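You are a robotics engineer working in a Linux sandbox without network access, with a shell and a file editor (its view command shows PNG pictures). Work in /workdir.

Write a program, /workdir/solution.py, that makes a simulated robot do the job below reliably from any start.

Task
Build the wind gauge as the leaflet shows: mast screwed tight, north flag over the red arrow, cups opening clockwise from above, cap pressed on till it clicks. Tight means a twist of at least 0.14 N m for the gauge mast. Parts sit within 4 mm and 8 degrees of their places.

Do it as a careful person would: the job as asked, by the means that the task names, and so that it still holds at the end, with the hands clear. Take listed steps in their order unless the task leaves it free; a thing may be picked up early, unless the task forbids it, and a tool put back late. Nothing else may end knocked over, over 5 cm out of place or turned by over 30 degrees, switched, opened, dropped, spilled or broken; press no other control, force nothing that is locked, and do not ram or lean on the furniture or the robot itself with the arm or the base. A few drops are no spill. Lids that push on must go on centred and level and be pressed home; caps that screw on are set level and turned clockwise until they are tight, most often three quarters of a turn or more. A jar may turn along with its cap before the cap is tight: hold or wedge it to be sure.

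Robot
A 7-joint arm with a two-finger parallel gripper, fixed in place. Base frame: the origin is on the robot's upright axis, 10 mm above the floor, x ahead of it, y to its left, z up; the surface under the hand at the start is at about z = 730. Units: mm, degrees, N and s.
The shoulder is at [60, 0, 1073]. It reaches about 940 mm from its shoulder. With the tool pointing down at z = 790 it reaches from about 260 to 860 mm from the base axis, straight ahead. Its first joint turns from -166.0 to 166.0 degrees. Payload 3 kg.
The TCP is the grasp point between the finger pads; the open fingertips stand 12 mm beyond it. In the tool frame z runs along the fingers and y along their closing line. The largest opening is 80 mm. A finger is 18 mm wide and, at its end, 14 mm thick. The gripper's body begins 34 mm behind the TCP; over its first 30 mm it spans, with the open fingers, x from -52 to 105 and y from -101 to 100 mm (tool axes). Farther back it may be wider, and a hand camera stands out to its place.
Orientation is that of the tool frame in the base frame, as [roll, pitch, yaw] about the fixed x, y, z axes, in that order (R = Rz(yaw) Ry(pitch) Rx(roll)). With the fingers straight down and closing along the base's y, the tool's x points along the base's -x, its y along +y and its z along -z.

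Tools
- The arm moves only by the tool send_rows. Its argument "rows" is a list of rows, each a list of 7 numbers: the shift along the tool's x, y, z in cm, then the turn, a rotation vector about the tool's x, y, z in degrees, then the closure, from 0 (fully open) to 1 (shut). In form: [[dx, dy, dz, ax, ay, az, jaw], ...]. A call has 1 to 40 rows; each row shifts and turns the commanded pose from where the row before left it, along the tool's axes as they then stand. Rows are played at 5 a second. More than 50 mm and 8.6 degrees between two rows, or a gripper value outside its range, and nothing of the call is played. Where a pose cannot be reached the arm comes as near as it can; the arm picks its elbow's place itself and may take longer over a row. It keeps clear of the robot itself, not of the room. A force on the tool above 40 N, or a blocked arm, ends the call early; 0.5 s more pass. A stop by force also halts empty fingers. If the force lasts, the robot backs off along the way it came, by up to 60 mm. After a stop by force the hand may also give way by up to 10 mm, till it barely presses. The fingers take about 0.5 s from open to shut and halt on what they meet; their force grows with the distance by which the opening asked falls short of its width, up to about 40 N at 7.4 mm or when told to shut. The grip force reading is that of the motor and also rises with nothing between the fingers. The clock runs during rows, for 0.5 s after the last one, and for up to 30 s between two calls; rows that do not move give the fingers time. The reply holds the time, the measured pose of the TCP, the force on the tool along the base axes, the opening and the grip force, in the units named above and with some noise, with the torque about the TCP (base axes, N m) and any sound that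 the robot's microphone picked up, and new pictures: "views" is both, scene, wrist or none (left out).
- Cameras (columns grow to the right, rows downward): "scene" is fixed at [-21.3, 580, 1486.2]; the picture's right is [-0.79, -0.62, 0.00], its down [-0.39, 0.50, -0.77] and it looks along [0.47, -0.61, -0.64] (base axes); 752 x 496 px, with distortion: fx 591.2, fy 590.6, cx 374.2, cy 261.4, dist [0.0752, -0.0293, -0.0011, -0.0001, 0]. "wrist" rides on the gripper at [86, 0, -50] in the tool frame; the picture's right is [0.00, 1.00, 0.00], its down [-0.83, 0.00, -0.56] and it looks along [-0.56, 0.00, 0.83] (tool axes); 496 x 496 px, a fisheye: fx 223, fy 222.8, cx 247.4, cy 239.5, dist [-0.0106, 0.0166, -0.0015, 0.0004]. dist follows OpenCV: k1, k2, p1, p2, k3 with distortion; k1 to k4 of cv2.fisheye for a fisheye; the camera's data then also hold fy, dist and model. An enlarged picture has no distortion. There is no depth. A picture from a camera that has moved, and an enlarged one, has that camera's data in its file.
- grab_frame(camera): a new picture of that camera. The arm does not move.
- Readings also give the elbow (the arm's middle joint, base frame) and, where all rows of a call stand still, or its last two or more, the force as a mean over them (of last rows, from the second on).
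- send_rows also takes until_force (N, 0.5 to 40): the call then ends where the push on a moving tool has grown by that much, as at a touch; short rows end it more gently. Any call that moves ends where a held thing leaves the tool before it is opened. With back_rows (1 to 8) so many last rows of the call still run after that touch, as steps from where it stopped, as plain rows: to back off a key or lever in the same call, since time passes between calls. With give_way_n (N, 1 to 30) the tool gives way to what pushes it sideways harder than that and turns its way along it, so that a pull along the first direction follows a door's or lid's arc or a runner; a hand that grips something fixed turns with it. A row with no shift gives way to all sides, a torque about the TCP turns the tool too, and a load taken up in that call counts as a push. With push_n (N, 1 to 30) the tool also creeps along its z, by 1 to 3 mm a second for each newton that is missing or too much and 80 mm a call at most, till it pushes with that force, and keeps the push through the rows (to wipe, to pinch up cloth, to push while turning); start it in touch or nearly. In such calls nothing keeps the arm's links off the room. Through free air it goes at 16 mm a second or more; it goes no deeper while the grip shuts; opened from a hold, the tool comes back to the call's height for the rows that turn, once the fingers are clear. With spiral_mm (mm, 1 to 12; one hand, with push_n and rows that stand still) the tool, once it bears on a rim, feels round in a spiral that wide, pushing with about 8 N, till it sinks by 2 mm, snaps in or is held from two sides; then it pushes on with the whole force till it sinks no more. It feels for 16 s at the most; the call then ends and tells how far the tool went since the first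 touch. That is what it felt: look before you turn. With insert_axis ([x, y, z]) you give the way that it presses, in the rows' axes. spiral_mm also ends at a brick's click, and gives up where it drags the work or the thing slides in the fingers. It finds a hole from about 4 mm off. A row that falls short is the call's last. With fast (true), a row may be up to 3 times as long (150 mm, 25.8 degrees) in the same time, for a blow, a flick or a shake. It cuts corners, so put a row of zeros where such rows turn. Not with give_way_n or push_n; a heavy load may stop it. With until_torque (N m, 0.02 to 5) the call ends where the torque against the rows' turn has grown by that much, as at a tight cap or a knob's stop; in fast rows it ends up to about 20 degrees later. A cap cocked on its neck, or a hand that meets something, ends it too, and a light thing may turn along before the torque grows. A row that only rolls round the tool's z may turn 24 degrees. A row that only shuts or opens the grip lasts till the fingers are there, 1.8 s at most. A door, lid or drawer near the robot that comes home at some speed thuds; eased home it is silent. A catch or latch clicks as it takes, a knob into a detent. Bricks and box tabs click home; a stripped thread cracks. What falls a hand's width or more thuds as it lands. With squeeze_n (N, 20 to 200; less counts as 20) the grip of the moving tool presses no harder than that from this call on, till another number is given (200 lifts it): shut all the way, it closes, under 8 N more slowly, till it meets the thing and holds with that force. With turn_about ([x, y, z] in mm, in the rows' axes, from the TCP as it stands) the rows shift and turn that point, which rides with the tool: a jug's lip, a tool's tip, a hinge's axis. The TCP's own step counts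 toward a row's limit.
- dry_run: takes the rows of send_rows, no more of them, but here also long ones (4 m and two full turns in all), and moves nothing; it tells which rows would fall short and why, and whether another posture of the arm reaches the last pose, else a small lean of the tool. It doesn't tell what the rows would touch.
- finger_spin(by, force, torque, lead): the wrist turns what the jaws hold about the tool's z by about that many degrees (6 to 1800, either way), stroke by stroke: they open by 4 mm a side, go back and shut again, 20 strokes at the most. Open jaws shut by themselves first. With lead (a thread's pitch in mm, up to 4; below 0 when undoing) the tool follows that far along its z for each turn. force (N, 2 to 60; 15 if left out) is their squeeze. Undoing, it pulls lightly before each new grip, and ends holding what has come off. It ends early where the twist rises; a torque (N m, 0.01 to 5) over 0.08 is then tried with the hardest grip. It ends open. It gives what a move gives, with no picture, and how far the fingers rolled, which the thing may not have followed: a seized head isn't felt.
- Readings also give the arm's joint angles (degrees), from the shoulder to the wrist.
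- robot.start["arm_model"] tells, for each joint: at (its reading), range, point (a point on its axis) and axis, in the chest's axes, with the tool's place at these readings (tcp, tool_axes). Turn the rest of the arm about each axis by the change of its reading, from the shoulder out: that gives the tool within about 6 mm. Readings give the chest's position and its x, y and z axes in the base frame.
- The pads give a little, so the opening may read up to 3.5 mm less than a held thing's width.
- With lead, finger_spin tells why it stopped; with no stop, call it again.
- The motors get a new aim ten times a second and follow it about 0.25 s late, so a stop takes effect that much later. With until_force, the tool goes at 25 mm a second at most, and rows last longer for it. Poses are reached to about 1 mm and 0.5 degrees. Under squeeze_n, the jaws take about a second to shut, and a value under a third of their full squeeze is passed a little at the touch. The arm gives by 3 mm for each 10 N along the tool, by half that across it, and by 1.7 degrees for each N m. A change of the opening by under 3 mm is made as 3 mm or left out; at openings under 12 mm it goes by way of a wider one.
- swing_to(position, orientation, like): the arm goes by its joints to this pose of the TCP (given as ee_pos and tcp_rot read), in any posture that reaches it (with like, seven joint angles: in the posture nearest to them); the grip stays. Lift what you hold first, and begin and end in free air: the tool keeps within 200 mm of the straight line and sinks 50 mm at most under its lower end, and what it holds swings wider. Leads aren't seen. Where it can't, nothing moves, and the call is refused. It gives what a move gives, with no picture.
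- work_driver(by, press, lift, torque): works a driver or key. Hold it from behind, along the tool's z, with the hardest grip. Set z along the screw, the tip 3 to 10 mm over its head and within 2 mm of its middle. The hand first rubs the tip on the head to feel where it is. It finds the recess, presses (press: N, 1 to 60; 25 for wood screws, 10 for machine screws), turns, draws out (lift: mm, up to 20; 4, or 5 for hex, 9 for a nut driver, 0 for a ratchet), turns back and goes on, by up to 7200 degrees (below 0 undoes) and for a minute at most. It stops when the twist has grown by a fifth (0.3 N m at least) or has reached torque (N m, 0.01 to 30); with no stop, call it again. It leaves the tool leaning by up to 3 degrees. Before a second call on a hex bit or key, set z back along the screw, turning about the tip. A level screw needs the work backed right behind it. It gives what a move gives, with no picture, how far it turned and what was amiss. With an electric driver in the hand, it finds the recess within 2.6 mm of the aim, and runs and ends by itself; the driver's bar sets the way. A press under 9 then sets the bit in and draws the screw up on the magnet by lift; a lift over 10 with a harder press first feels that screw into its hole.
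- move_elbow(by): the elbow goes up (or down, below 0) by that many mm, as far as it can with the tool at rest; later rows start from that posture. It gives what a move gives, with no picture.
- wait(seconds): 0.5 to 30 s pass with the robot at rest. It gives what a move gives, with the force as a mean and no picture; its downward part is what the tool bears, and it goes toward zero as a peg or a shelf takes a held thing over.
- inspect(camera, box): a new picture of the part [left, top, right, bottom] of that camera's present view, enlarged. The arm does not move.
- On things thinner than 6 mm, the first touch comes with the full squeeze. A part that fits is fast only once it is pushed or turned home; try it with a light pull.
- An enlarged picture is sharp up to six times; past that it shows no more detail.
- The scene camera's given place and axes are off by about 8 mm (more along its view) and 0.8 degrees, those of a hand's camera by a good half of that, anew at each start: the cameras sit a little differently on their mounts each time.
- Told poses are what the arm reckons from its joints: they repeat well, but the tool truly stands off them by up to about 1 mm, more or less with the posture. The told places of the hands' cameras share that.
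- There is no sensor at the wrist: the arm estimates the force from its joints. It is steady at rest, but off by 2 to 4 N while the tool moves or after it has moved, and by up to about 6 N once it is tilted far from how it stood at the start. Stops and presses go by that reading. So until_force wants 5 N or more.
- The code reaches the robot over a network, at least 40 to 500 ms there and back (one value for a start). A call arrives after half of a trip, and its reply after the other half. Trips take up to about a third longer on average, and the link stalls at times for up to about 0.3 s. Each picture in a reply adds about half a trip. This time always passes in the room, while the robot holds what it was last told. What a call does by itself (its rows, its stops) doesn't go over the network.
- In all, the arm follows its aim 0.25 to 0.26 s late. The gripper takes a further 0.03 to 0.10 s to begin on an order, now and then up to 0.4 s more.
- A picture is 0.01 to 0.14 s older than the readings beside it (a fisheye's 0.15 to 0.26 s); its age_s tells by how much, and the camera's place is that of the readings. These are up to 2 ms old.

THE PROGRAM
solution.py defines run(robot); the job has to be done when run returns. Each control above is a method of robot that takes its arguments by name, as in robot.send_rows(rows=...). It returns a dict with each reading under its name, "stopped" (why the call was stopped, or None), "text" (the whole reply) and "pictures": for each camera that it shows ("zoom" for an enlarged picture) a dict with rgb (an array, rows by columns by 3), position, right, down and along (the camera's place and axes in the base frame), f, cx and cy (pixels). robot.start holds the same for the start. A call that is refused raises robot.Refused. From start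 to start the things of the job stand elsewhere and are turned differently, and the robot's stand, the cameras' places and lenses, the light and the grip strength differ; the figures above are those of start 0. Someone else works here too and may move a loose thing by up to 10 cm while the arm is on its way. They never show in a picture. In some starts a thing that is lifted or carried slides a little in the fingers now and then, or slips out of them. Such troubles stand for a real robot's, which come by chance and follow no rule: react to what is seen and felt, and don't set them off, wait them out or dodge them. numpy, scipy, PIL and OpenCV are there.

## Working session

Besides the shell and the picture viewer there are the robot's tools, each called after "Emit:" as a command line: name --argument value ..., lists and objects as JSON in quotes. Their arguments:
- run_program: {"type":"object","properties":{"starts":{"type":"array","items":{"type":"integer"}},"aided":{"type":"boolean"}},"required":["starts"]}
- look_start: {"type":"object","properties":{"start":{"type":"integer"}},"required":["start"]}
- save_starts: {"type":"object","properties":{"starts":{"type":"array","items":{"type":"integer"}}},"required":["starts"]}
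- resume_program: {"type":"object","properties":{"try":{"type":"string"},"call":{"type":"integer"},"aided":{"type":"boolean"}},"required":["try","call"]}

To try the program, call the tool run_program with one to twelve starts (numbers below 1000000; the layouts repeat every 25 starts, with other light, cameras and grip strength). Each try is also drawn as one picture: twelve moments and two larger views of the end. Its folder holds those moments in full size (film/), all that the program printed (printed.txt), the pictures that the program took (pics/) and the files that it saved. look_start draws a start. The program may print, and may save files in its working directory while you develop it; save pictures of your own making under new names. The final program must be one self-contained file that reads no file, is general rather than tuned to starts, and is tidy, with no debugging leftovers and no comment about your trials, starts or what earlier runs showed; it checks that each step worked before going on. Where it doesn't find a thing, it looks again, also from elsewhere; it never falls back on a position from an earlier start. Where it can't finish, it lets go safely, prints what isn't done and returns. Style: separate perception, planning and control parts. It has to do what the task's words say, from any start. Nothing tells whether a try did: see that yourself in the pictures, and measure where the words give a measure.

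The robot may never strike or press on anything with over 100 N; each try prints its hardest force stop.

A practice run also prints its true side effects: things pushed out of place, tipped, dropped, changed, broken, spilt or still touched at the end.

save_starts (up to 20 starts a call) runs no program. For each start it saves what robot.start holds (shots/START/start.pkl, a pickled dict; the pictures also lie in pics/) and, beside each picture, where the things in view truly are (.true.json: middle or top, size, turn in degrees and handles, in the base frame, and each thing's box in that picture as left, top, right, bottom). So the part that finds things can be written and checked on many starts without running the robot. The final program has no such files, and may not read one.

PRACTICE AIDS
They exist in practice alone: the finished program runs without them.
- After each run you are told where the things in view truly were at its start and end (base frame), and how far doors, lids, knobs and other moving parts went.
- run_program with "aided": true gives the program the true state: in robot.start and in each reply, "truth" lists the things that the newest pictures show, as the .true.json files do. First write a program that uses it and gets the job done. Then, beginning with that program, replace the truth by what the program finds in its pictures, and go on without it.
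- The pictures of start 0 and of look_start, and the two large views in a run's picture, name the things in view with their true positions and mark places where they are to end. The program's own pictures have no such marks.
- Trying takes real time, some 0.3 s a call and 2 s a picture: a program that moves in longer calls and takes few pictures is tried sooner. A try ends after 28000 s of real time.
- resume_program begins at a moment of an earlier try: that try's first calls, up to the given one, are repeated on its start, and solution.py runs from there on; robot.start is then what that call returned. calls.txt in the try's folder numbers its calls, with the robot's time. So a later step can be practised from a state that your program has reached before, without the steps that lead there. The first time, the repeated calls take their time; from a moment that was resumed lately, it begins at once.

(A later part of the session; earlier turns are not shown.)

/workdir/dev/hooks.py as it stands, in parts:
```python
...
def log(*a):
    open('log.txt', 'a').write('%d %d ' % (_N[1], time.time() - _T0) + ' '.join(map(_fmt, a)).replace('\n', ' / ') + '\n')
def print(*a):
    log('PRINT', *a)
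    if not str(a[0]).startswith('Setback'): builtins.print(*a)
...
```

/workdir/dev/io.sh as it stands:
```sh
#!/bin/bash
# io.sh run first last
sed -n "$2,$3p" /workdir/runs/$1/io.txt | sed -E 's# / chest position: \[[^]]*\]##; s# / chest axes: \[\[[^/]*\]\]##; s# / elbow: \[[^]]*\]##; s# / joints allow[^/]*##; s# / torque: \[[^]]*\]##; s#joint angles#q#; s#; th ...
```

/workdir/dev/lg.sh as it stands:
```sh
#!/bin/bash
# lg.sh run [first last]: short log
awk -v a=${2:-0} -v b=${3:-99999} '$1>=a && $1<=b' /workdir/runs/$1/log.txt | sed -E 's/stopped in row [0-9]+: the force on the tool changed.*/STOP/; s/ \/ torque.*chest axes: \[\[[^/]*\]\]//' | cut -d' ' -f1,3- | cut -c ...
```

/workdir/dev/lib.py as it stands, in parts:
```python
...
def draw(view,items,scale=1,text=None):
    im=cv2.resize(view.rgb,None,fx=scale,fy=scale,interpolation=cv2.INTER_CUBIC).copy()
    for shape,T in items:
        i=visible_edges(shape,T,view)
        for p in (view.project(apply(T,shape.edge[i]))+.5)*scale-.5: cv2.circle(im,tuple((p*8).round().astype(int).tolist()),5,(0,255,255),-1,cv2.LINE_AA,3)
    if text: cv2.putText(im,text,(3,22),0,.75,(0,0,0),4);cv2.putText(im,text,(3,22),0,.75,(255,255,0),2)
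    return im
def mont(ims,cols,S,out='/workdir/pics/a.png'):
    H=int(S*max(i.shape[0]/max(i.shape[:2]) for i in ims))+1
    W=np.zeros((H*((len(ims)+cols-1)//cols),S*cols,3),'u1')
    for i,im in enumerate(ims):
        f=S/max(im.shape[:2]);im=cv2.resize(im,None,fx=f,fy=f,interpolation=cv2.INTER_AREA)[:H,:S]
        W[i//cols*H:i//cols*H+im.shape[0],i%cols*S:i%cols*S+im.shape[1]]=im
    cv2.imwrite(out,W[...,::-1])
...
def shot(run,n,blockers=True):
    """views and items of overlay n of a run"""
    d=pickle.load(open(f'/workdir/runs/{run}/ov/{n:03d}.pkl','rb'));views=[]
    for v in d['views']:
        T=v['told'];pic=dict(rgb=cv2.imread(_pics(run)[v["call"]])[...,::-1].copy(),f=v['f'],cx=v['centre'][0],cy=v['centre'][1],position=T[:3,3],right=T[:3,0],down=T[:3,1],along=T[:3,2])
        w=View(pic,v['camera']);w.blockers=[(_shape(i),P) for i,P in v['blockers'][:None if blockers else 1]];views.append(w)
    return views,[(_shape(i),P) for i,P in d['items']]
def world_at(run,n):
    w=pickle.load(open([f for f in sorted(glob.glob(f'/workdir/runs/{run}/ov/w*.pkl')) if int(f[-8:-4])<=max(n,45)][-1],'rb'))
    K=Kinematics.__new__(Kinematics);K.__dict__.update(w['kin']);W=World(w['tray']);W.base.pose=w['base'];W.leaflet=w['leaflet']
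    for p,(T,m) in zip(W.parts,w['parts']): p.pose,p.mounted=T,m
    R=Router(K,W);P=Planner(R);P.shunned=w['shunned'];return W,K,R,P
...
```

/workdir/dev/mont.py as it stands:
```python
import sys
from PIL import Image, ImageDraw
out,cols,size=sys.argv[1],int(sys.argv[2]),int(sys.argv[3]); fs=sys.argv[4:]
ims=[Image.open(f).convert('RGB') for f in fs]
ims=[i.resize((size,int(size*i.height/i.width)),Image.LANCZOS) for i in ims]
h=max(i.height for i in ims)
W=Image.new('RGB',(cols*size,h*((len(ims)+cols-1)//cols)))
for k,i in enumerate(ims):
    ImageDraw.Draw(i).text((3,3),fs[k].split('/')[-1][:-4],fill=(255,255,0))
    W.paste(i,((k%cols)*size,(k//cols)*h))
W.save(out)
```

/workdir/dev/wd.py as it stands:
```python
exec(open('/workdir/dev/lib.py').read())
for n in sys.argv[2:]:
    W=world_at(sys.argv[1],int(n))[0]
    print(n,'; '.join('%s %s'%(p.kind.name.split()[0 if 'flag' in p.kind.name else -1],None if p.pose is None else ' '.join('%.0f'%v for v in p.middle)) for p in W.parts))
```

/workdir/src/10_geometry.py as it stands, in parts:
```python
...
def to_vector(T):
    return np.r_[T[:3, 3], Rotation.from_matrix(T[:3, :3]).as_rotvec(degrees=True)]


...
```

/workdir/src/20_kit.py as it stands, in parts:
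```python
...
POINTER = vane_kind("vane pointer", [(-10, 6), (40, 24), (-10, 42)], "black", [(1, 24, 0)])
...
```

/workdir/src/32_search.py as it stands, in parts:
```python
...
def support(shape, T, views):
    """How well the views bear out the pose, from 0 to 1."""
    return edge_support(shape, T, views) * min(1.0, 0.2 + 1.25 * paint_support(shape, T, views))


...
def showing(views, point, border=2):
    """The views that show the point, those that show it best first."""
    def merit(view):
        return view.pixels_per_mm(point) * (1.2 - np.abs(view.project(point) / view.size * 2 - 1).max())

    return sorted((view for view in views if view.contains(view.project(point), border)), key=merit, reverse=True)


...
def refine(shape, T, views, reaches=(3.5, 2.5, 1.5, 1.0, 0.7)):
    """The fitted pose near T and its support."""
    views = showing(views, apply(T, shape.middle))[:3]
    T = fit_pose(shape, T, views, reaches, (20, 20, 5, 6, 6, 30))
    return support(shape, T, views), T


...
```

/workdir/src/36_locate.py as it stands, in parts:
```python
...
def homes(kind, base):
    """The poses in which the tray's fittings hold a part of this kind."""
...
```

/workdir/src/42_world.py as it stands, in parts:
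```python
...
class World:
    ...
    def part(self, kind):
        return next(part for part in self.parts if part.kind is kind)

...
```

```bash
cd /workdir && cat > /tmp/t.py <<'EOF'
exec(open('/workdir/dev/lib.py').read())
run='025_start42'
views,items=shot(run,3,False);W=world_at(run,49)[0]
fits=[refine(POINTER.shape,T,views) for T in homes(POINTER,W.tray)]
for s,T in fits: print(s,to_vector(T))
Tf=W.part(POINTER).pose;Tt=max(fits[2:],key=lambda f:f[0])[1]
print([(round(support(POINTER.shape,Tf,[v]),2),round(support(POINTER.shape,Tt,[v]),2)) for v in views], len(showing(views,Tf[:3,3])))
mont([draw(v,[(POINTER.shape,Tf),(POINTER.shape,Tt)],1) for v in views[:2]],2,750)
EOF
python3 /tmp/t.py; grep -n "def support" -B32 -A14 src/30_views.py; grep -n "def refine" -B12 -A14 src/32_search.py
```

```text
0.167284481076163 [660.72 385.04 758.95   1.53  -1.26 -42.22]
0.14542627250658893 [660.29 385.33 758.26   1.64  -2.7  138.34]
0.15081563044877472 [715.65 336.6  757.45   0.02  -5.09 -40.83]
0.13796503561280926 [715.06 337.24 758.9   -2.95  -1.72 140.16]
0.15105402461656628 [769.38 289.07 758.71   0.23   0.55 -40.97]
0.11682004999845438 [769.   289.53 760.56   2.17  -0.4  140.73]
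0.1302825832300595 [822.37 242.43 761.38  -0.17  -1.5  -40.97]
0.21278015250405022 [822.44 242.51 761.63  -2.36  -0.99 138.14]
0.10513196288908536 [737.5  447.73 756.63  -0.38   3.12 -41.18]
0.10841920772483078 [736.6  449.36 757.27  -0.41  -1.37 139.12]
0.09285243871088211 [809.07 385.1  758.5    2.39   2.   -40.08]
0.11571778847692084 [808.45 385.56 760.11  -6.11  -0.63 135.02]
0.21259356819918845 [879.87 321.55 756.98  -0.2    2.89 -45.07]
0.15498320590854062 [878.46 322.32 761.16   0.09  -0.59 135.29]
0.14812732509822327 [628.59 279.91 762.63  -4.51   2.43 -35.78]
0.18307008605317265 [627.83 278.78 758.4    1.66   6.26 135.17]
0.4533182622507441 [718.53 200.18 756.81   0.58  -0.61 -41.85]
0.19379593559232453 [718.62 201.46 759.36   0.62  -2.04 138.92]
[(0.63, 0.47), (0.02, 0.43), (0.0, 0.0), (0.0, 0.0), (0.0, 0.0)] 2
188-    kept, middles = [], []
189-    for entry in sorted(scored, key=lambda e: -e[0]):
190-        T = entry[1] @ shift(*shape.middle)
191-        gaps = np.reshape([gap(T, other) for other in middles], (-1, 2))
192-        if not np.any(np.all(gaps < (7, 25), axis=1)) and np.sum(gaps[:, 0] < 35) < at_one_place:
193-            kept.append(entry)
194-            middles.append(T)
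195-            if len(kept) == count:
196-                break
197-    return kept
198-
199-
200:def refine(shape, T, views, reaches=(3.5, 2.5, 1.5, 1.0, 0.7)):
201-    """The fitted pose near T and its support."""
202-    views = showing(views, apply(T, shape.middle))[:3]
203-    T = fit_pose(shape, T, views, reaches, (20, 20, 5, 6, 6, 30))
204-    return support(shape, T, views), T
205-
206-
207-def ring_evidence(T, views):
208-    """How clearly the views show the ring in a cup's bottom where this pose puts it."""
209-    radii, angles = np.meshgrid(np.arange(17.0, 23.5, 0.3), np.radians(np.arange(0, 360, 6)))
210-    ring = np.stack([radii * np.cos(angles), np.full_like(radii, 10.6), CUP_CENTRE + radii * np.sin(angles)], axis=-1)
211-    offsets = [(x, 0, z) for x, z in itertools.product(np.linspace(-1.2, 1.2, 5), repeat=2)]
212-
213-    def roundness(view, offset):
214-        slopes = np.diff(sample(view.tone, view.project(apply(T, ring + offset))).mean(axis=2), axis=1)
```

View /workdir/pics/a.png

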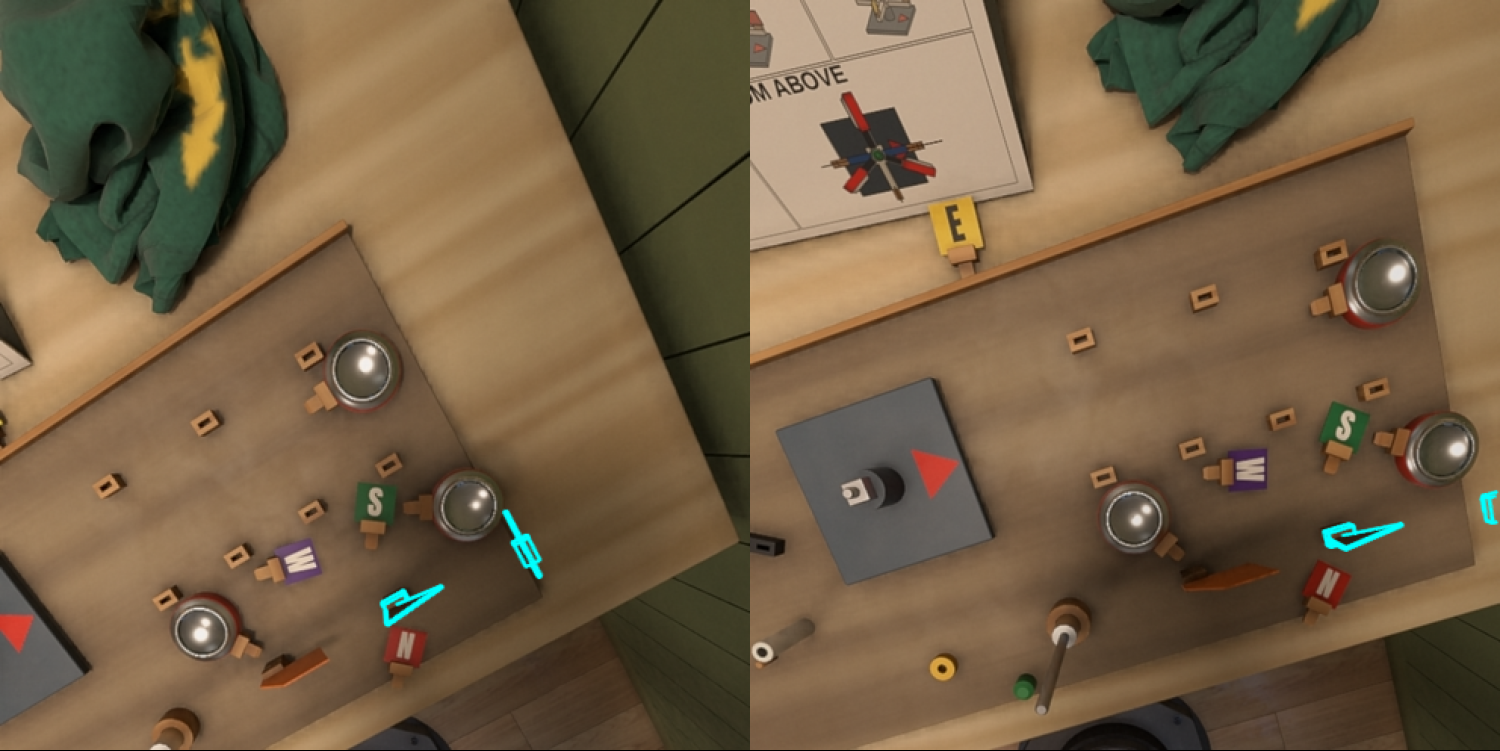

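```bash
cd /workdir && dev/io.sh 025_start33 805 810 | cut -c1-420; dev/lg.sh 025_start33 789 845; dev/lg.sh 025_start33 1170 1226;  python3 dev/wd.py 025_start33 838 1177; dev/io.sh 025_start25 410 412 | cut -c1-420
```

```text
805 wait {'seconds': 0.5} -> t: 1458.4 / ee_pos: [569.6, 117.3, 812.0] / tcp_rot: [-179.6, 0.1, -44.8] / force: [0.2, -0.2, -1.7] / mean force: [0.21, -0.22, -1.64] / opening: 1.6 / gripper_force: 30.8 / q: [11.9, 22.7, 1.0, 132.5, -0.1, 24.5, -122.3]
806 inspect {'camera': 'wrist', 'box': '[160 224 332 394]'} -> 2.25 times; it has an f, cx and cy of its own
807 send_rows {'rows': (4, '[-0.1 -0.3 -48 0 0 0]')} -> t: 1460.3 / ee_pos: [569.7, 117.5, 859.6] / tcp_rot: [-179.6, 0.1, -44.8] / force: [0.1, 0.8, -2.3] / opening: 1.6 / gripper_force: 30.6 / q: [11.4, 16.0, 1.5, 133.2, -0.1, 30.5, -122.2]
808 swing_to {'position': '[393.8 505.2 1064.6]', 'orientation': '[-180 -0 133.4]', 'like': '[86.7 11.9 -32.4 106.2 7.1 63.8 98.4]'} -> t: 1462.5 / ee_pos: [571.5, 147.6, 871.8] / tcp_rot: [180.0, -0.2, -59.2] / force: [0.0, 0.8, -1.0] / opening: 0.0 / gripper_force: 22.1 / q: [15.8, 15.7, 0.3, 131.1, -0.4, 33.2, -104.4] / stopped: the held thing left the tool
809 send_rows {'rows': (1, '[0 0 0 0 0 0]'), 'squeeze_n': 200.0} -> t: 1463.4 / ee_pos: [571.5, 147.3, 871.8] / tcp_rot: [180.0, -0.2, -59.2] / force: [0.5, 1.1, -0.9] / mean force: [0.48, 1.07, -0.94] / opening: 0.0 / gripper_force: 21.6 / q: [15.8, 15.7, 0.3, 131.1, -0.4, 33.2, -104.4]
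810 send_rows {'rows': (1, '[0 0 0 0 0 0]'), 'squeeze_n': 200.0} -> t: 1464.5 / ee_pos: [571.5, 147.3, 871.8] / tcp_rot: [180.0, -0.2, -59.2] / force: [0.5, 1.0, -0.9] / mean force: [0.46, 1.06, -0.93] / opening: 13.0 / gripper_force: 0.0 / q: [15.8, 15.7, 0.3, 131.1, -0.4, 33.2, -104.4]
789 #116 examine vane pointer 0.82
789 PLAN vane pointer -> vane boom h0 c0.9 +0>+0 tcp[1 0 27]
795 #117 measure vane boom 0.94 [-0.1 -0.5 0 -0 -0.2 -0.2]
800 #118 hover vane pointer 0.92 [0 0.2 -0 -0 -0 0.2]
803 shut 1.60 1.60 [0.7 -0.1 0 -0 -0.1 -0.1]
806 #119 held vane pointer 0.84 [-0.1 -0.1 -0.1 -0 -0 -0] 1.60
808 PRINT Setback: a swing was stopped.
817 #120 examine vane pointer 0.40
820 stock vane tail 0.75 [483 202 755 0 2 -45]
820 stock vane pointer 0.84 [590 159 745 -86 52 -46]
820 #121 stock
826 #122 examine vane pointer 0.81
832 #123 measure holder 0.79 [-0.8 -1.3 0.1 -0 0 -0.1]
838 #124 measure vane tail 0.77 [0.5 1.6 -0.6 0.1 0.9 0.1]
838 PLAN vane tail -> holder h0 c0.7 +0>+2 tcp[2.9 0 28]
844 #125 measure holder 0.98 [-0.2 -0.4 0.1 -0 -0 0.1]
1177 #172 examine vane pointer 0.83
1177 PLAN vane pointer -> park h1 c3.9 +0>-2 tcp[-0 -4.5 -3.2]
1182 #173 hover vane pointer 0.81 [-0.3 0.1 -0.6 0 -0.1 -0]
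1185 shut 19.40 20.00 [1.2 -0.3 -0 0 -0.1 0.1]
1188 #174 held vane pointer 0.44 [-0 -0.1 -0.1 0 -0.1 -0] 19.40
1202 #175 examine vane pointer 0.81
1208 #176 examine wind cup 0.75
1214 #177 examine spacer sleeve 0.90
1214 PLAN spacer sleeve -> park h5 c1.1 +0>+0 tcp[-0 -0 53]
1219 #178 hover spacer sleeve 0.88 [-0.3 -0.4 -0 0 0 0]
1222 shut 15.70 16 [-0.4 0.6 0.2 0.2 0.1 -0.1]
1223 PRINT Setback: the spacer sleeve has not come up with the hand.
1226 PRINT Not done: vane pointer, vane tail, spacer sleeve, three-armed rotor, wind cup, wind cup, wind cup, mast cap.
838 cross 440 457 798; boom 440 457 872; rotor 340 605 749; mast 440 457 887; tail 499 187 772; pointer 610 152 746; cup 522 307 782; cup 725 178 750; cup 723 45 742; north 490 400 819; east 384 407 819; south 390 513 818; west 496 507 819; sleeve 514 592 759; cap 242 441 751; bearing 440 457 858
1177 cross 440 457 798; boom 440 457 872; rotor 119 531 750; mast 440 457 887; tail 640 189 773; pointer 610 152 746; cup 104 686 752; cup 246 405 752; cup 602 51 751; north 490 400 819; east 384 407 819; south 390 513 818; west 496 507 819; sleeve 233 588 769; cap 518 136 754; bearing 440 457 858
410 send_rows {'rows': (5, '[-12.3 -7.7 -45.8 0 0 0]')} -> t: 914.8 / ee_pos: [730.9, -368.6, 864.5] / tcp_rot: [-170.5, 14.8, 72.8] / force: [-0.9, 0.6, -0.9] / opening: 1.6 / gripper_force: 23.1 / q: [-22.0, 62.2, -6.1, 50.9, -10.7, 75.0, 86.8]
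411 swing_to {'position': '[668.3 -91.2 870]', 'orientation': '[179.9 15.1 5.8]', 'like': '[-31.5 37.1 27.8 98.2 -21.7 65.1 -180.1]'} -> t: 918.0 / ee_pos: [725.0, -321.9, 856.1] / tcp_rot: [-172.7, 14.6, 133.7] / force: [-0.9, -2.1, 0.7] / opening: 0.0 / gripper_force: 17.6 / q: [-24.3, 43.8, 0.0, 88.9, -20.1, 38.1, 37.8] / stopped: the held thing left the tool
412 send_rows {'rows': (1, '[0 0 0 0 0 0]'), 'squeeze_n': 200.0} -> t: 919.0 / ee_pos: [724.8, -321.6, 855.3] / tcp_rot: [-172.6, 14.5, 133.5] / force: [-1.4, -1.8, 0.2] / mean force: [-1.5, -1.91, 0.1] / opening: 0.0 / gripper_force: 17.7 / q: [-24.2, 43.9, 0.0, 88.8, -20.1, 38.3, 38.0]
```

```bash
cd /workdir && cat > dev/ev.sh <<'EOF'
#!/bin/bash
# ev.sh RUN [first last] : events, one line
awk -v a=${2:-0} -v b=${3:-99999} '$1>=a && $1<=b' /workdir/runs/$1/log.txt | grep -E "${P:-PRINT|SOUND|PLAN|REFUSED|False}" | cut -d' ' -f1,3- | sed 's/ tcp.*//; s/PRINT Setback: /!! /; s/PLAN //; s/REFUSED.*/REFUSED/; s/compass //; s/vane //g; s/wind //; s/three-armed //; s/gauge //; s/spacer //; s/brass //' | cut -c1-90 | awk '{k=$0; sub(/^[0-9]+ /,"",k); if(k!=p) print; p=k}' | tr '\n' ';'; echo
EOF
chmod +x dev/ev.sh; for s in 38 39; do echo == $s; dev/ev.sh 025_start$s; done; for s in 26 27 28 32 36 45 48; do echo == $s; P="PRINT|SOUND|REFUSED|False" dev/ev.sh 025_start$s; done
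```

```text
== 38
43 cross -> base h1 c1.2 +0>+0;91 mast -> base h0 c1.3 +0>+0;196 south flag -> park h3 c13.4 +25>+25;221 south flag -> cross h0 c6.2 -19>+80;297 south flag -> holder h1 c0.8 -5>-5;345 north flag -> park h2 c7.2 +30>+10;370 north flag -> cross h0 c3.7 +45>-54;419 west flag -> park h2 c8.2 +0>+0;444 west flag -> cross h0 c5.4 -20>+79;495 west flag -> cross h1 c0.8 -5>-4;546 east flag -> park h2 c5.3 +5>+4;570 east flag -> cross h0 c2.4 -20>+79;637 south flag -> cross h1 c1.0 -5>-5;653 !! the south flag has not come up with the hand.;671 south flag -> holder h2 c6.8 -25>+47;725 south flag -> cross h1 c0.9 -14>-3;744 !! the south flag can't be brought to its place in this grip.;765 sleeve -> park h10 c1.4 +0>+0;795 rotor -> park h1 c1.6 +0>+0;825 boom -> park h0 c1.5 +0>+0;856 mast cap -> park h1 c1.3 +0>+0;893 tail -> holder h0 c0.7 +0>+3;930 south flag -> park h0 c11.9 +0>+0;954 south flag -> holder h0 c8.8 +60>-39;999 south flag -> cross h1 c1.0 +0>+0;1049 bearing -> mast h2 c3.1 +40>+40;1107 boom -> mast h1 c1.8 +20>+20;1124 !! the boom can't be brought to its place in this grip.;1138 boom -> mast h0 c1.8 +19>+19;1155 !! the boom can't be brought to its place in this grip.;1169 boom -> mast h0 c1.7 +20>+19;1186 !! the boom can't be brought to its place in this grip.;1200 boom -> mast h1 c2.7 -10>-9;1252 pointer -> boom h0 c0.9 +5>+2;1397 tail -> holder h0 c3.9 +0>+39;1414 !! the tail can't be brought to its place in this grip.;1435 sleeve -> park h5 c1.1 +0>+0;1465 cup -> park h8 c1.4 +0>+1;1496 mast cap -> park h6 c1.3 +0>+0;1529 cup -> holder h5 c3.5 -25>+66;1575 cup -> holder h5 c3.9 +55>-38;1615 !! the hand has no way to take the tail.;1627 sleeve -> park h6 c1.1 +0>+0;1664 cup -> holder h6 c1.0 +0>+0;1719 cup -> park h9 c1.3 +0>+0;1755 cup -> holder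 h6 c1.0 +0>+0;1821 rotor -> park h0 c1.6 +0>+0;1839 PRINT Not done: tail, sleeve, rotor, cup, wind cup, wind cup, mast cap.;
== 39
55 west flag -> park h3 c4.0 +0>+0;79 east flag -> park h0 c2.3 -5>-5;103 cross -> base h0 c1.2 +0>+0;151 mast -> base h4 c1.2 +0>+0;262 south flag -> park h0 c7.7 +0>+0;287 south flag -> cross h0 c7.1 +49>-49;330 south flag -> holder h1 c0.9 -5>-4;376 north flag -> park h2 c9.8 -21>+0;401 north flag -> cross h0 c6.0 -20>+79;445 north flag -> cross h1 c0.8 -5>-4;494 west flag -> cross h0 c2.8 -20>+79;543 east flag -> cross h0 c6.5 +50>-50;598 south flag -> cross h1 c0.9 -5>-4;648 bearing -> mast h0 c3.4 +35>+35;659 !! the bearing is no longer where it lay.;675 bearing -> mast h7 c3.5 +40>+40;704 !! the bearing sticks on its way down.;719 bearing -> mast h9 c2.9 +40>+39;771 boom -> mast h0 c2.6 -25>-24;823 pointer -> boom h0 c0.7 +0>+0;876 tail -> boom h0 c0.7 +0>+4;928 sleeve -> mast h3 c1.1 -5>-4;981 rotor -> mast h1 c1.3 +0>+0;1031 cup -> rotor h5 c2.9 +30>-60;1092 mast cap -> park h3 c1.2 +0>+0;1118 cup -> park h8 c4.3 -15>-16;1144 cup -> rotor h6 c1.9 +4>-83;1203 mast cap -> park h2 c1.3 +0>+0;1231 !! the hand has no way to take the cup.;1244 mast cap -> park h9 c1.3 +0>+0;1273 !! the hand has no way to take the cup.;1286 mast cap -> park h5 c1.2 +0>+0;1314 !! the hand has no way to take the cup.;1327 mast cap -> park h5 c1.3 +0>+0;1356 !! the hand has no way to take the cup.;1369 mast cap -> park h3 c1.3 +0>+0;1397 !! the hand has no way to take the cup.;1410 mast cap -> park h6 c1.2 +0>+0;1438 !! the hand has no way to take the cup.;1438 PRINT Not done: cup, mast cap.;
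== 26
351 !! the fingers met something above the north flag.;1088 !! the cup can't be brought to its place in this grip.;1281 SOUND ['heard: snap'];1382 PRINT The is built.;
== 27
1003 !! the sleeve sticks on its way down.;1430 !! the cup doesn't find its way in.;1681 SOUND ['heard: snap'];1779 PRINT The is built.;
== 28
1029 !! the fingers met something above the cup.;1186 REFUSED;1269 SOUND ['heard: snap'];1368 PRINT The is built.;
== 32
145 !! the cross is no longer where it lay.;381 REFUSED;381 !! the north flag can't be brought to its place in this grip.;1192 SOUND ['heard: snap'];1288 PRINT The is built.;
== 36
1158 SOUND ['heard: snap'];1254 PRINT The is built.;
== 45
420 !! the hand met something on its way out.;531 !! the jaws missed the west flag.;728 !! the bearing is no longer where it lay.;762 !! the bearing can't be brought to its place in this grip.;1163 REFUSED;1316 SOUND ['heard: snap'];1418 PRINT The is built.;
== 48
706 !! the boom has not come up with the hand.;1179 !! the cup doesn't find its way in.;1349 SOUND ['heard: snap'];1447 PRINT The is built.;
```

```bash
cd /workdir && dev/lg.sh 025_start25 682 890 | grep -v "stock" | cut -c1-120; dev/io.sh 025_start25 704 719 | sed -E 's#/ tcp_rot[^/]*##; s#/ q: [^/]*##; s#t: [0-9.]* / ##; s#send_rows ##; s#/ gripper_force[^/]*##' | cut -c1-200
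```

```text
682 #98 examine vane boom 0.93
682 PLAN vane boom -> gauge mast h1 c2.5 -25>-24 tcp[-41.6 0 18.9]
688 #99 measure gauge mast 0.77 [-0.3 -0.5 -0.4 0.3 0.4 0]
693 #100 hover vane boom 0.87 [0.1 -0.3 -0.1 0 0 -0]
696 shut 11.50 12.00 [1 -0.3 2.5 -0.4 0.1 -0.2]
699 #101 held vane boom 0.88 [-0 -0.3 0.2 0 0.3 0] 11.50
705 #102 held vane boom 0.88 [4.1 0.1 8.8 0.3 18.3 0.3] 11.50
705 #103 carrier gauge mast 0.90 [-0 0.3 0 -0 -0 -0]
708 align [-0.3 0.2 3.1] 0.28 [-1.5 0.2 1]
709 enter [0.2 -0.4 -7] [-2.3 -0.7 0.4] None
710 down [0.5 -0.2 78.7] [-3.1 0.1 8] None
711 down [0.4 -0.2 76.1] [-1.5 0.1 0.2] STOP
712 down [0.8 0.2 73.8] [-2.1 -0.4 -0.2] STOP
713 down [0.3 -2.4 51] [-2.3 -2.9 1.9] None
714 down [0.1 -1.1 26.2] [-1.6 -2 3.1] None
715 down [0.5 -1.6 1.3] [-3.1 -3.6 2] None
716 home [0 -1.2 -3.8] [-2.5 -2.8 1.9] None
719 SOUND ['heard: thud']
725 #104 measure gauge mast 0.78 [0.3 -0 -0.2 -0.1 0 -0]
731 #105 measure vane boom 0.03 [0 0.5 0.3 -0.6 0.4 -0.8]
737 #106 measure vane boom 0.03 [0 0 -0 0 0 -0.9]
743 #107 examine vane boom 0.36
752 #109 examine vane boom 0.73
752 PLAN vane boom -> gauge mast h1 c2.3 -25>-24 tcp[-41.6 0 10]
758 #110 measure gauge mast 0.78 [-0 -0 0.2 0 -0 -0]
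763 #111 hover vane boom 0.47 [-0 -0.9 -0.1 0 -0 0.1]
766 shut 11.50 12.00 [0.1 -1.9 -1.1 0.2 0.1 -0.4]
769 #112 held vane boom 0.91 [1.1 -0 3.5 -0.1 4.4 -0.2] 11.50
775 #113 held vane boom 0.93 [0 0.2 0.1 0 -0 0] 11.50
775 #114 carrier gauge mast 0.83 [-0 -0.7 -0 0 -0 0]
777 align [-0.3 0.2 3.1] 0.29 [-0.9 -0.1 0.5]
778 enter [-0.2 -0.5 -6.8] [-2.5 -1.7 1.2] None
779 down [-0.1 -0.4 92.2] [-3.2 -0.2 1.8] STOP
780 down [-0.1 -0.4 92.1] [-3.1 -0.3 1.2] STOP
781 down [-0 -0.5 92] [-3 0.3 1.6] STOP
781 PRINT Setback: the vane boom sticks on its way down.
796 #115 examine vane boom 0.76
796 PLAN vane boom -> gauge mast h1 c2.6 -10>-9 tcp[-53.2 0 10]
802 #116 measure gauge mast 0.76 [0.4 0.1 -0.2 -0 0 -0]
807 #117 hover vane boom 0.71 [0.1 -0.5 0 0 -0 0]
810 shut 11.70 12.00 [0.3 -0.3 0.9 0.4 -0.1 -0.1]
813 #118 held vane boom 0.64 [0.1 -0.2 0.2 -0 -0.1 -0.2] 11.70
819 #119 held vane boom 0.65 [-0.1 -0.2 -0.1 -0 -0 0] 11.70
819 #120 carrier gauge mast 0.83 [-0 -0.1 -0 0 -0 -0]
821 align [0.4 0.1 3.6] 0.09 [-1.5 -0.6 0.2]
822 enter [-0.5 -0.1 -7.5] [-1.3 -1 1.5] None
823 down [0 -0.1 74.6] [-1.9 -0.8 1] None
824 down [-0.4 0.5 49.8] [-1.1 -1.5 0] None
825 down [-0.2 0.2 25.1] [-0.9 -0.6 1.1] None
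826 down [-0.2 0.2 5.2] [-1.7 -1 5.8] None
827 down [-0.2 0.2 4.2] [-2.9 0.1 7.6] None
828 home [0 0.2 3.4] [-2.7 -0.2 2.5] STOP
829 home [-0.1 0.1 3.4] [-1 -0.2 1.2] STOP
830 home [0.1 0.2 3.3] [-2.7 1 14.8] None
830 PRINT Setback: the vane boom sticks on its way down.
845 #121 examine vane boom 0.70
845 PLAN vane boom -> gauge mast h0 c2.7 -10>-10 tcp[53.2 0 10]
851 #122 measure gauge mast 0.75 [0 -0.1 0.2 -0.1 0 -0]
856 #123 hover vane boom 0.68 [0.7 0.3 -0 -0 0 0.1]
859 shut 11.70 12.00 [0.6 -0.2 1.4 -0.1 -0.1 -0.3]
862 #124 held vane boom 0.67 [0.1 0.1 0.2 0.1 -0 0.3] 11.70
868 #125 held vane boom 0.92 [2.1 0.1 9 -0.1 28.3 -0.4] 11.70
868 #126 carrier gauge mast 0.92 [0 -0.5 -0 0 0 -0]
871 align [-0.5 -0 2.5] 0.23 [-0.4 -1.3 0.9]
872 enter [0.4 0.6 -7.2] [-0.5 -1.6 0.5] None
873 down [0.1 0.1 75.3] [-0.5 -2.4 0.5] None
874 down [0.8 1.3 52.5] [0.6 0.8 4.2] None
875 down [0.7 1.3 26.9] [0.2 1.7 3.8] None
876 down [-0.6 0.8 2.4] [0.1 0.8 1.3] None
877 home [-0.3 1.2 -4.6] [-1.3 -0.8 -0.3] None
887 #127 measure gauge mast 0.72 [0 0.4 -0.1 -0.1 0 -0]
704 wait {'seconds': 0.5} -> ee_pos: [596.0, -140.8, 996.3] / force: [-1.9, -0.1, 0.0] / mean force: [-1.91, -0.06, 0.07] / opening: 11.5 
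705 inspect {'camera': 'wrist', 'box': '[154 236 342 420]'} -> 1.87 times; it has an f, cx and cy of its own
706 {'rows': (5, '[-1.5 -1 -6.7 -0.3 -18 -0.7]'), 'until_force': 9} -> ee_pos: [597.8, -143.1, 1003.2] / force: [-1.7, 0.1, 0.0] / opening: 11.5 
707 {'rows': (2, '[2.1 0.7 2.5 0 0 0]'), 'until_force': 9} -> ee_pos: [596.9, -142.7, 999.6] / force: [-2.6, -0.2, 0.2] / opening: 11.5 
708 {'rows': (2, '[2.1 -0.3 1.7 0 0 0]'), 'until_force': 9} -> ee_pos: [596.9, -142.8, 997.0] / force: [-1.5, 0.2, 1.0] / opening: 11.5 
709 {'rows': (12, '[7 -0.2 7.2 0 0 0]'), 'until_force': 7} -> ee_pos: [597.4, -143.4, 986.9] / force: [-2.3, -0.7, 0.4] / opening: 11.5 
710 {'rows': (7, '[17.2 0 18.2 0 0 0]'), 'until_force': 10} -> ee_pos: [597.8, -143.3, 965.1] / force: [-3.1, 0.1, 8.0] / opening: 11.5 
711 {'rows': (7, '[17.2 0.3 18.2 0 0 0]'), 'until_force': 10} -> ee_pos: [597.7, -143.1, 962.8] / force: [-1.5, 0.1, 0.2] / opening: 11.5 / stopped in row 3: the force on the tool changed by as much a
712 {'rows': (7, '[17.1 -0.1 18.2 0 0 0]'), 'until_force': 10} -> ee_pos: [598.1, -142.7, 960.5] / force: [-2.1, -0.4, -0.2] / opening: 11.5 / stopped in row 3: the force on the tool changed by as muc
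713 {'rows': (7, '[17.1 -0.1 18.2 0 0 0]'), 'until_force': 20} -> ee_pos: [597.5, -145.4, 937.5] / force: [-2.3, -2.9, 1.9] / opening: 11.5 
714 {'rows': (7, '[17.3 0.2 18 0 0 0]'), 'until_force': 20} -> ee_pos: [597.3, -144.3, 912.5] / force: [-1.6, -2.0, 3.1] / opening: 11.5 
715 {'rows': (6, '[16 -0.1 16.8 0 0 0]'), 'until_force': 20} -> ee_pos: [597.8, -144.7, 887.7] / force: [-3.1, -3.6, 2.0] / opening: 11.5 
716 {'rows': (5, '[3.7 -0 3.9 0 0 0]'), 'until_force': 20} -> ee_pos: [597.3, -144.3, 882.6] / force: [-2.5, -2.8, 1.9] / opening: 11.5 
717 {'rows': (1, '[0 0 0 0 0 0]'), 'squeeze_n': 200.0} -> ee_pos: [597.3, -144.1, 882.2] / force: [-2.9, -0.6, 0.7] / mean force: [-2.87, -1.26, 0.8] / opening: 20.5 
718 {'rows': (5, '[-17.1 0 -18.2 0 0 0]'), 'until_force': 12} -> ee_pos: [597.2, -144.2, 907.0] / force: [-2.3, 0.9, -0.7] / opening: 20.5 
719 {'rows': (2, '[-5.9 0 -14.9 0 0 0]')} -> ee_pos: [597.5, -149.3, 922.0] / force: [-2.1, 1.0, 0.0] / opening: 20.5 / heard: thud
```

```bash
cd /workdir && o=runs/025_start25/ov; python3 dev/mont.py pics/a.png 4 400 $o/101_0.jpg $o/102_0.jpg $o/109_0.jpg $o/113_0.jpg $o/119_0.jpg $o/124_0.jpg $o/125_0.jpg $o/128_0.jpg
```

```text
(no output)
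```

View /workdir/pics/a.png

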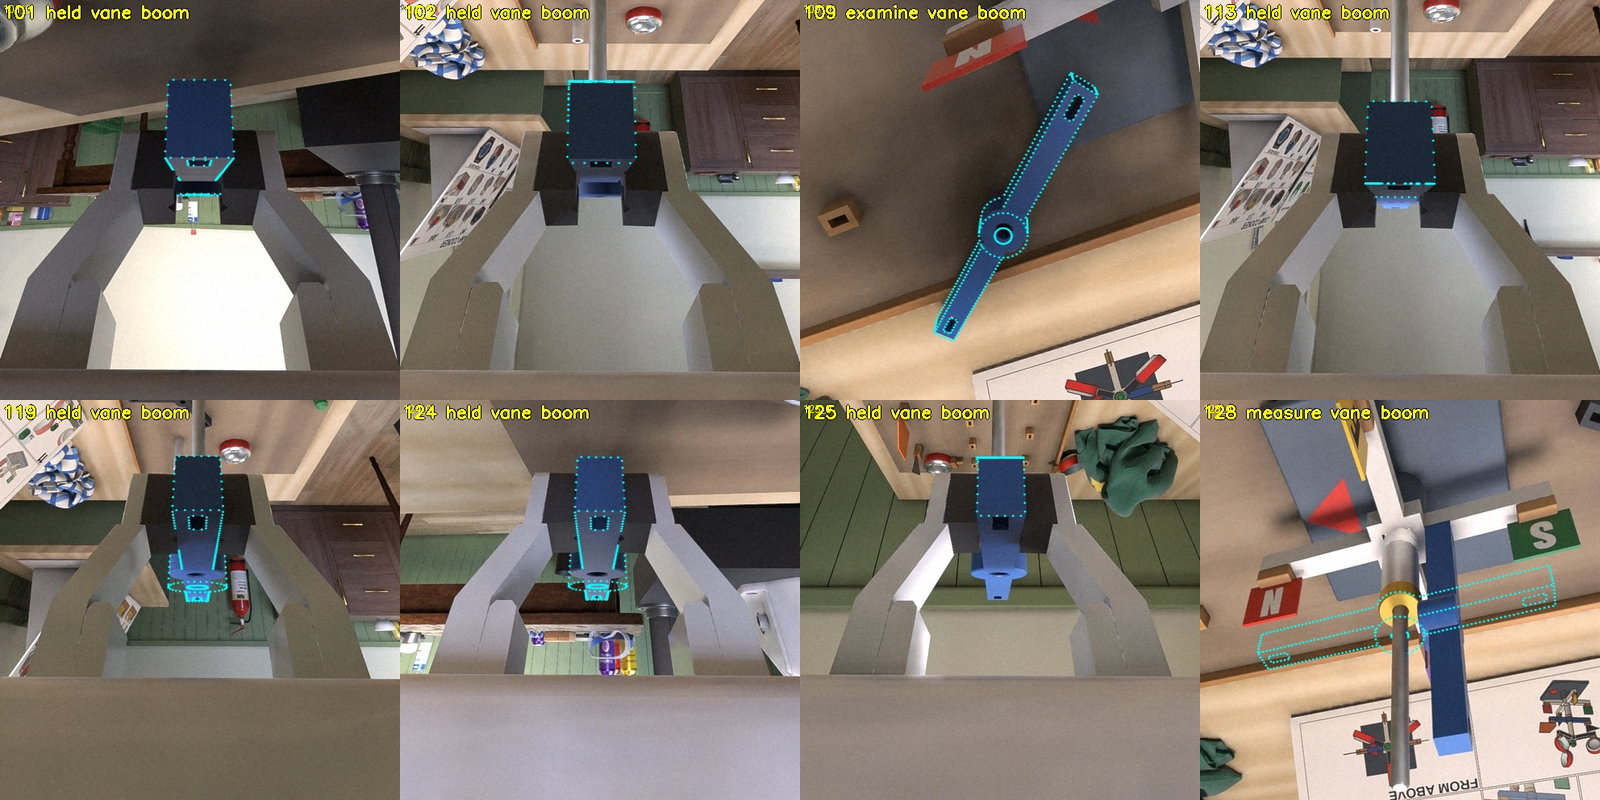

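```bash
cd /workdir && dev/lg.sh 025_start38 637 672 | cut -c1-110;dev/io.sh 025_start38 650 655 | sed -E 's#/ tcp_rot[^/]*##; s#/ q: [^/]*##; s#t: [0-9.]* / ##; s#send_rows ##; s#/ gripper_force[^/]*##' | cut -c1-200; dev/lg.sh 025_start38 725 750 | cut -c1-110;  dev/lg.sh 025_start38 1107 1126 | cut -c1-110; dev/lg.sh 025_start38 1252 1436 | grep -v "align\|held\|carrier" | cut -c1-110; python3 dev/wd.py 025_start38 1397
```

```text
637 #98 measure south flag 0.89 [-0.1 1.7 1.4 0 -0.2 -0.2]
637 PLAN south flag -> compass cross h1 c1.0 -5>-5 tcp[0.3 -0 33]
643 #99 measure compass cross 0.93 [1 -0.5 -0.1 0 0.1 0.1]
649 #100 hover south flag 0.91 [0.9 0.1 -0 -0 -0 -0]
652 shut 1.50 1.60 [0 0.8 0.5 -0.1 0 0.4]
653 PRINT Setback: the south flag has not come up with the hand.
662 #101 examine south flag 0.01
665 stock south flag 0.63 [586 412 755 27 118 109]
665 #102 stock
671 #103 examine south flag 0.86
671 PLAN south flag -> holder h2 c6.8 -25>+47 tcp[-0 10.7 2.3]
650 {'rows': (6, '[3.1 -0 24.9 0.1 -0.1 0.1]'), 'until_force': 9} -> ee_pos: [586.8, 357.2, 799.8] / force: [0.3, 0.3, 1.8] / opening: 14.1 
651 {'rows': (5, '[1.1 -0.2 5.3 0 0 0]'), 'until_force': 6} -> ee_pos: [587.4, 357.0, 794.1] / force: [-0.4, 0.6, 0.3] / opening: 14.1 
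652 {'rows': (1, '[0 0 0 0 0 0]'), 'squeeze_n': 200.0} -> ee_pos: [586.9, 356.3, 794.0] / force: [-0.5, -2.2, 1.6] / mean force: [-0.64, -0.46, 1.11] / opening: 1.5 
653 {'rows': (6, '[-2.6 0 -29.9 0 0 0]'), 'until_force': 15} -> ee_pos: [587.6, 356.3, 824.6] / force: [-0.5, -1.5, -2.7] / opening: 0.0 / stopped in row 6: the held thing left the tool
654 {'rows': (1, '[0 0 0 0 0 0]'), 'squeeze_n': 200.0} -> ee_pos: [587.5, 356.3, 824.4] / force: [-0.6, -1.5, -2.7] / mean force: [-0.57, -1.44, -2.68] / opening: 0.0 
655 {'rows': (1, '[0 0 0 0 0 0]'), 'squeeze_n': 200.0} -> ee_pos: [587.5, 356.3, 824.4] / force: [-0.6, -1.4, -2.6] / mean force: [-0.56, -1.45, -2.68] / opening: 12.9 
725 #112 examine south flag 0.80
725 PLAN south flag -> compass cross h1 c0.9 -14>-3 tcp[0.2 0 33.6]
732 #113 measure compass cross 0.93 [-0.1 -0.2 0.4 -0.1 0 0]
738 #114 hover south flag 0.83 [0.3 1.4 0.3 0 -0.1 0.4]
741 shut 1.50 1.60 [-0.4 0.5 2 -0.3 0.3 0.2]
744 #115 held south flag 0.55 [0.1 -0.3 5 0.1 -17.5 -3.1] 1.50
744 PRINT Setback: the south flag can't be brought to its place in this grip.
1107 #168 examine vane boom 0.88
1107 PLAN vane boom -> gauge mast h1 c1.8 +20>+20 tcp[-29 0 15.5]
1113 #169 measure gauge mast 0.82 [-0.5 0.5 -0.6 -0.2 0.4 -0]
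1118 #170 hover vane boom 0.86 [-1.2 1.1 0 -0 0 -0]
1121 shut 11.40 12.00 [-0.3 -0.1 1.1 0.2 -0 -0.2]
1124 #171 held vane boom 0.89 [0.5 -1 -1.3 0.1 -0.2 0] 11.40
1124 PRINT Setback: the vane boom can't be brought to its place in this grip.
1252 #188 examine vane pointer 0.72
1252 PLAN vane pointer -> vane boom h0 c0.9 +5>+2 tcp[0.8 0 27]
1258 #189 measure vane boom 0.80 [0 -0.3 0.7 0.5 0.6 0.1]
1263 #190 hover vane pointer 0.27 [-0 -0.5 0 -0 0 0]
1266 shut 1.50 1.60 [0.1 0.2 0.2 -0 0 0.3]
1280 enter [0.7 0.4 -5.9] [1.7 1.7 1.7] STOP
1287 enter [0.1 1.5 -6.4] [0.2 0.7 2.8] STOP
1294 enter [0.1 1.4 -6.1] [-0.1 0.6 2] STOP
1301 enter [0.4 1.1 -6] [1.2 0.6 3.8] STOP
1308 enter [0.7 0.6 -5.9] [1.5 0.2 3.3] STOP
1315 enter [-0.3 0.4 -5.6] [-1.5 -0.1 1.9] STOP
1323 enter [0.8 0.6 -4.7] [-1.3 0.3 3.2] STOP
1330 enter [0 1.3 -4.8] [-0.9 0.3 1.3] STOP
1337 enter [0.1 0.7 -4.8] [0 1.4 2.8] STOP
1345 enter [0.1 0.2 -11.7] [-0.8 1.5 4.8] None
1349 home [0.7 -0.4 0.6] [-3.4 -0.6 13.7] None
1358 #214 measure vane boom 0.79 [-0.2 0.8 -0.2 -1.4 -2.3 0.2]
1364 #215 measure vane pointer 0.88 [0.6 -0.2 -0.7 -0 0.5 -0.1]
1364 MOUNTED vane pointer True [0.7 -0.7 0.5]
1370 #216 measure holder 0.94 [-0.2 0.5 -0 0 0 0.2]
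1376 #217 measure vane tail 0.04 [0.2 0.2 0.1 -0 0 0]
1382 #218 measure vane tail 0.07 [0 -0 0 -0 -0 -0]
1388 #219 examine vane tail 0.28
1391 stock vane tail 0.78 [764 193 760 -1 -1 -43]
1391 stock wind cup 0.69 [638 183 752 85 -34 -34]
1391 #220 stock
1397 #221 examine vane tail 0.85
1397 PLAN vane tail -> holder h0 c3.9 +0>+39 tcp[1.1 0 27.3]
1403 #222 measure holder 0.96 [-0.1 -1.4 -0.2 -0 0 0.3]
1408 #223 hover vane tail 0.44 [-0.1 -0.4 -0.1 0.1 0 -0.1]
1411 shut 0.90 1.60 [0.8 -0.2 -0.1 0.3 0.1 -0.1]
1414 PRINT Setback: the vane tail can't be brought to its place in this grip.
1429 #225 examine vane tail 0.84
1435 #226 examine spacer sleeve 0.83
1435 PLAN spacer sleeve -> park h5 c1.1 +0>+0 tcp[-0 -0 53]
1397 cross 416 440 805; boom 417 440 877; rotor 115 702 757; mast 417 440 893; tail 782 176 761; pointer 358 495 895; cup 620 163 753; cup 656 76 758; cup 499 222 758; north 470 388 825; east 365 385 824; south 363 491 825; west 468 494 824; sleeve 149 590 776; cap 8 584 757; bearing 416 441 864
```

```bash
cd /workdir && dev/lg.sh 025_start38 880 930 | cut -c1-110; o=runs/025_start38/ov; python3 dev/mont.py pics/a.png 4 400 $o/217_0.jpg $o/220_0.jpg $o/221_0.jpg $o/221_1.jpg $o/223_0.jpg $o/224_0.jpg $o/193_0.jpg $o/195_1.jpg;  dev/lg.sh 025_start38 1270 1300 | cut -c1-110;
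```

```text
880 #132 examine south flag 0.85
887 #133 measure holder 0.72 [-0.9 -1.8 0 0 -0 -0]
893 #134 measure vane tail 0.86 [-0.1 1.4 -0.8 -0.3 0.6 0.4]
893 PLAN vane tail -> holder h0 c0.7 +0>+3 tcp[2.8 0 28]
899 #135 measure holder 0.97 [0 -2.1 0.2 0 -0 0.3]
904 #136 hover vane tail 0.46 [-0.5 1.5 -0 0.1 0 -2.1]
907 shut 1.20 1.60 [0.8 0.7 0.1 0 -0.2 0]
910 #137 held vane tail 0.62 [-0 0.4 1.9 -0.2 -30.1 0.1] 0.90
915 #138 held vane tail 0.76 [-4.9 0.3 7.6 0.2 -10.2 -0.2] 0.90
915 #139 carrier holder 0.34 [-0 -0.3 0 0 -0 -0]
918 align [-0.3 -0.7 3.6] 0.11 [2.5 0.4 2]
919 enter [0.5 0 -12.9] [1.8 -0.2 1.3] None
920 home [1.1 0.3 -4] [1.9 -0.1 0.3] None
930 #140 examine south flag 0.82
930 PLAN south flag -> park h0 c11.9 +0>+0 tcp[-0 8.1 16.6]
1275 #192 held vane pointer 0.37 [0 0.3 0 0 -0 -0] 1.50
1276 #193 carrier vane boom 0.73 [-0.1 -0.1 -0 0.1 -0.2 0.8]
1279 align [-0.2 -0.4 3] 0.32 [1.2 2.3 0.1]
1280 enter [0.7 0.4 -5.9] [1.7 1.7 1.7] STOP
1283 #194 held vane pointer 0.41 [0 -0.1 0 -0 -0 -0] 1.50
1284 #195 carrier vane boom 0.85 [0.2 0.1 0 -0 0.6 0]
1286 align [0.3 0.3 3.6] 0.71 [1.7 -0.4 0]
1287 enter [0.1 1.5 -6.4] [0.2 0.7 2.8] STOP
1290 #196 held vane pointer 0.42 [-0 0.1 0 -0 -0 0] 1.50
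1291 #197 carrier vane boom 0.83 [0 0 0 0.1 -0 -0.1]
1293 align [0.3 -0.1 3.5] 0.65 [0.1 0.6 0.7]
1294 enter [0.1 1.4 -6.1] [-0.1 0.6 2] STOP
1297 #198 held vane pointer 0.42 [0 -0.1 0 -0 -0 -0] 1.50
1298 #199 carrier vane boom 0.85 [0 -0.1 0 0.1 -0.1 -0]
1300 align [0.1 -0 3.2] 0.57 [-0.6 -0.1 1.1]
```

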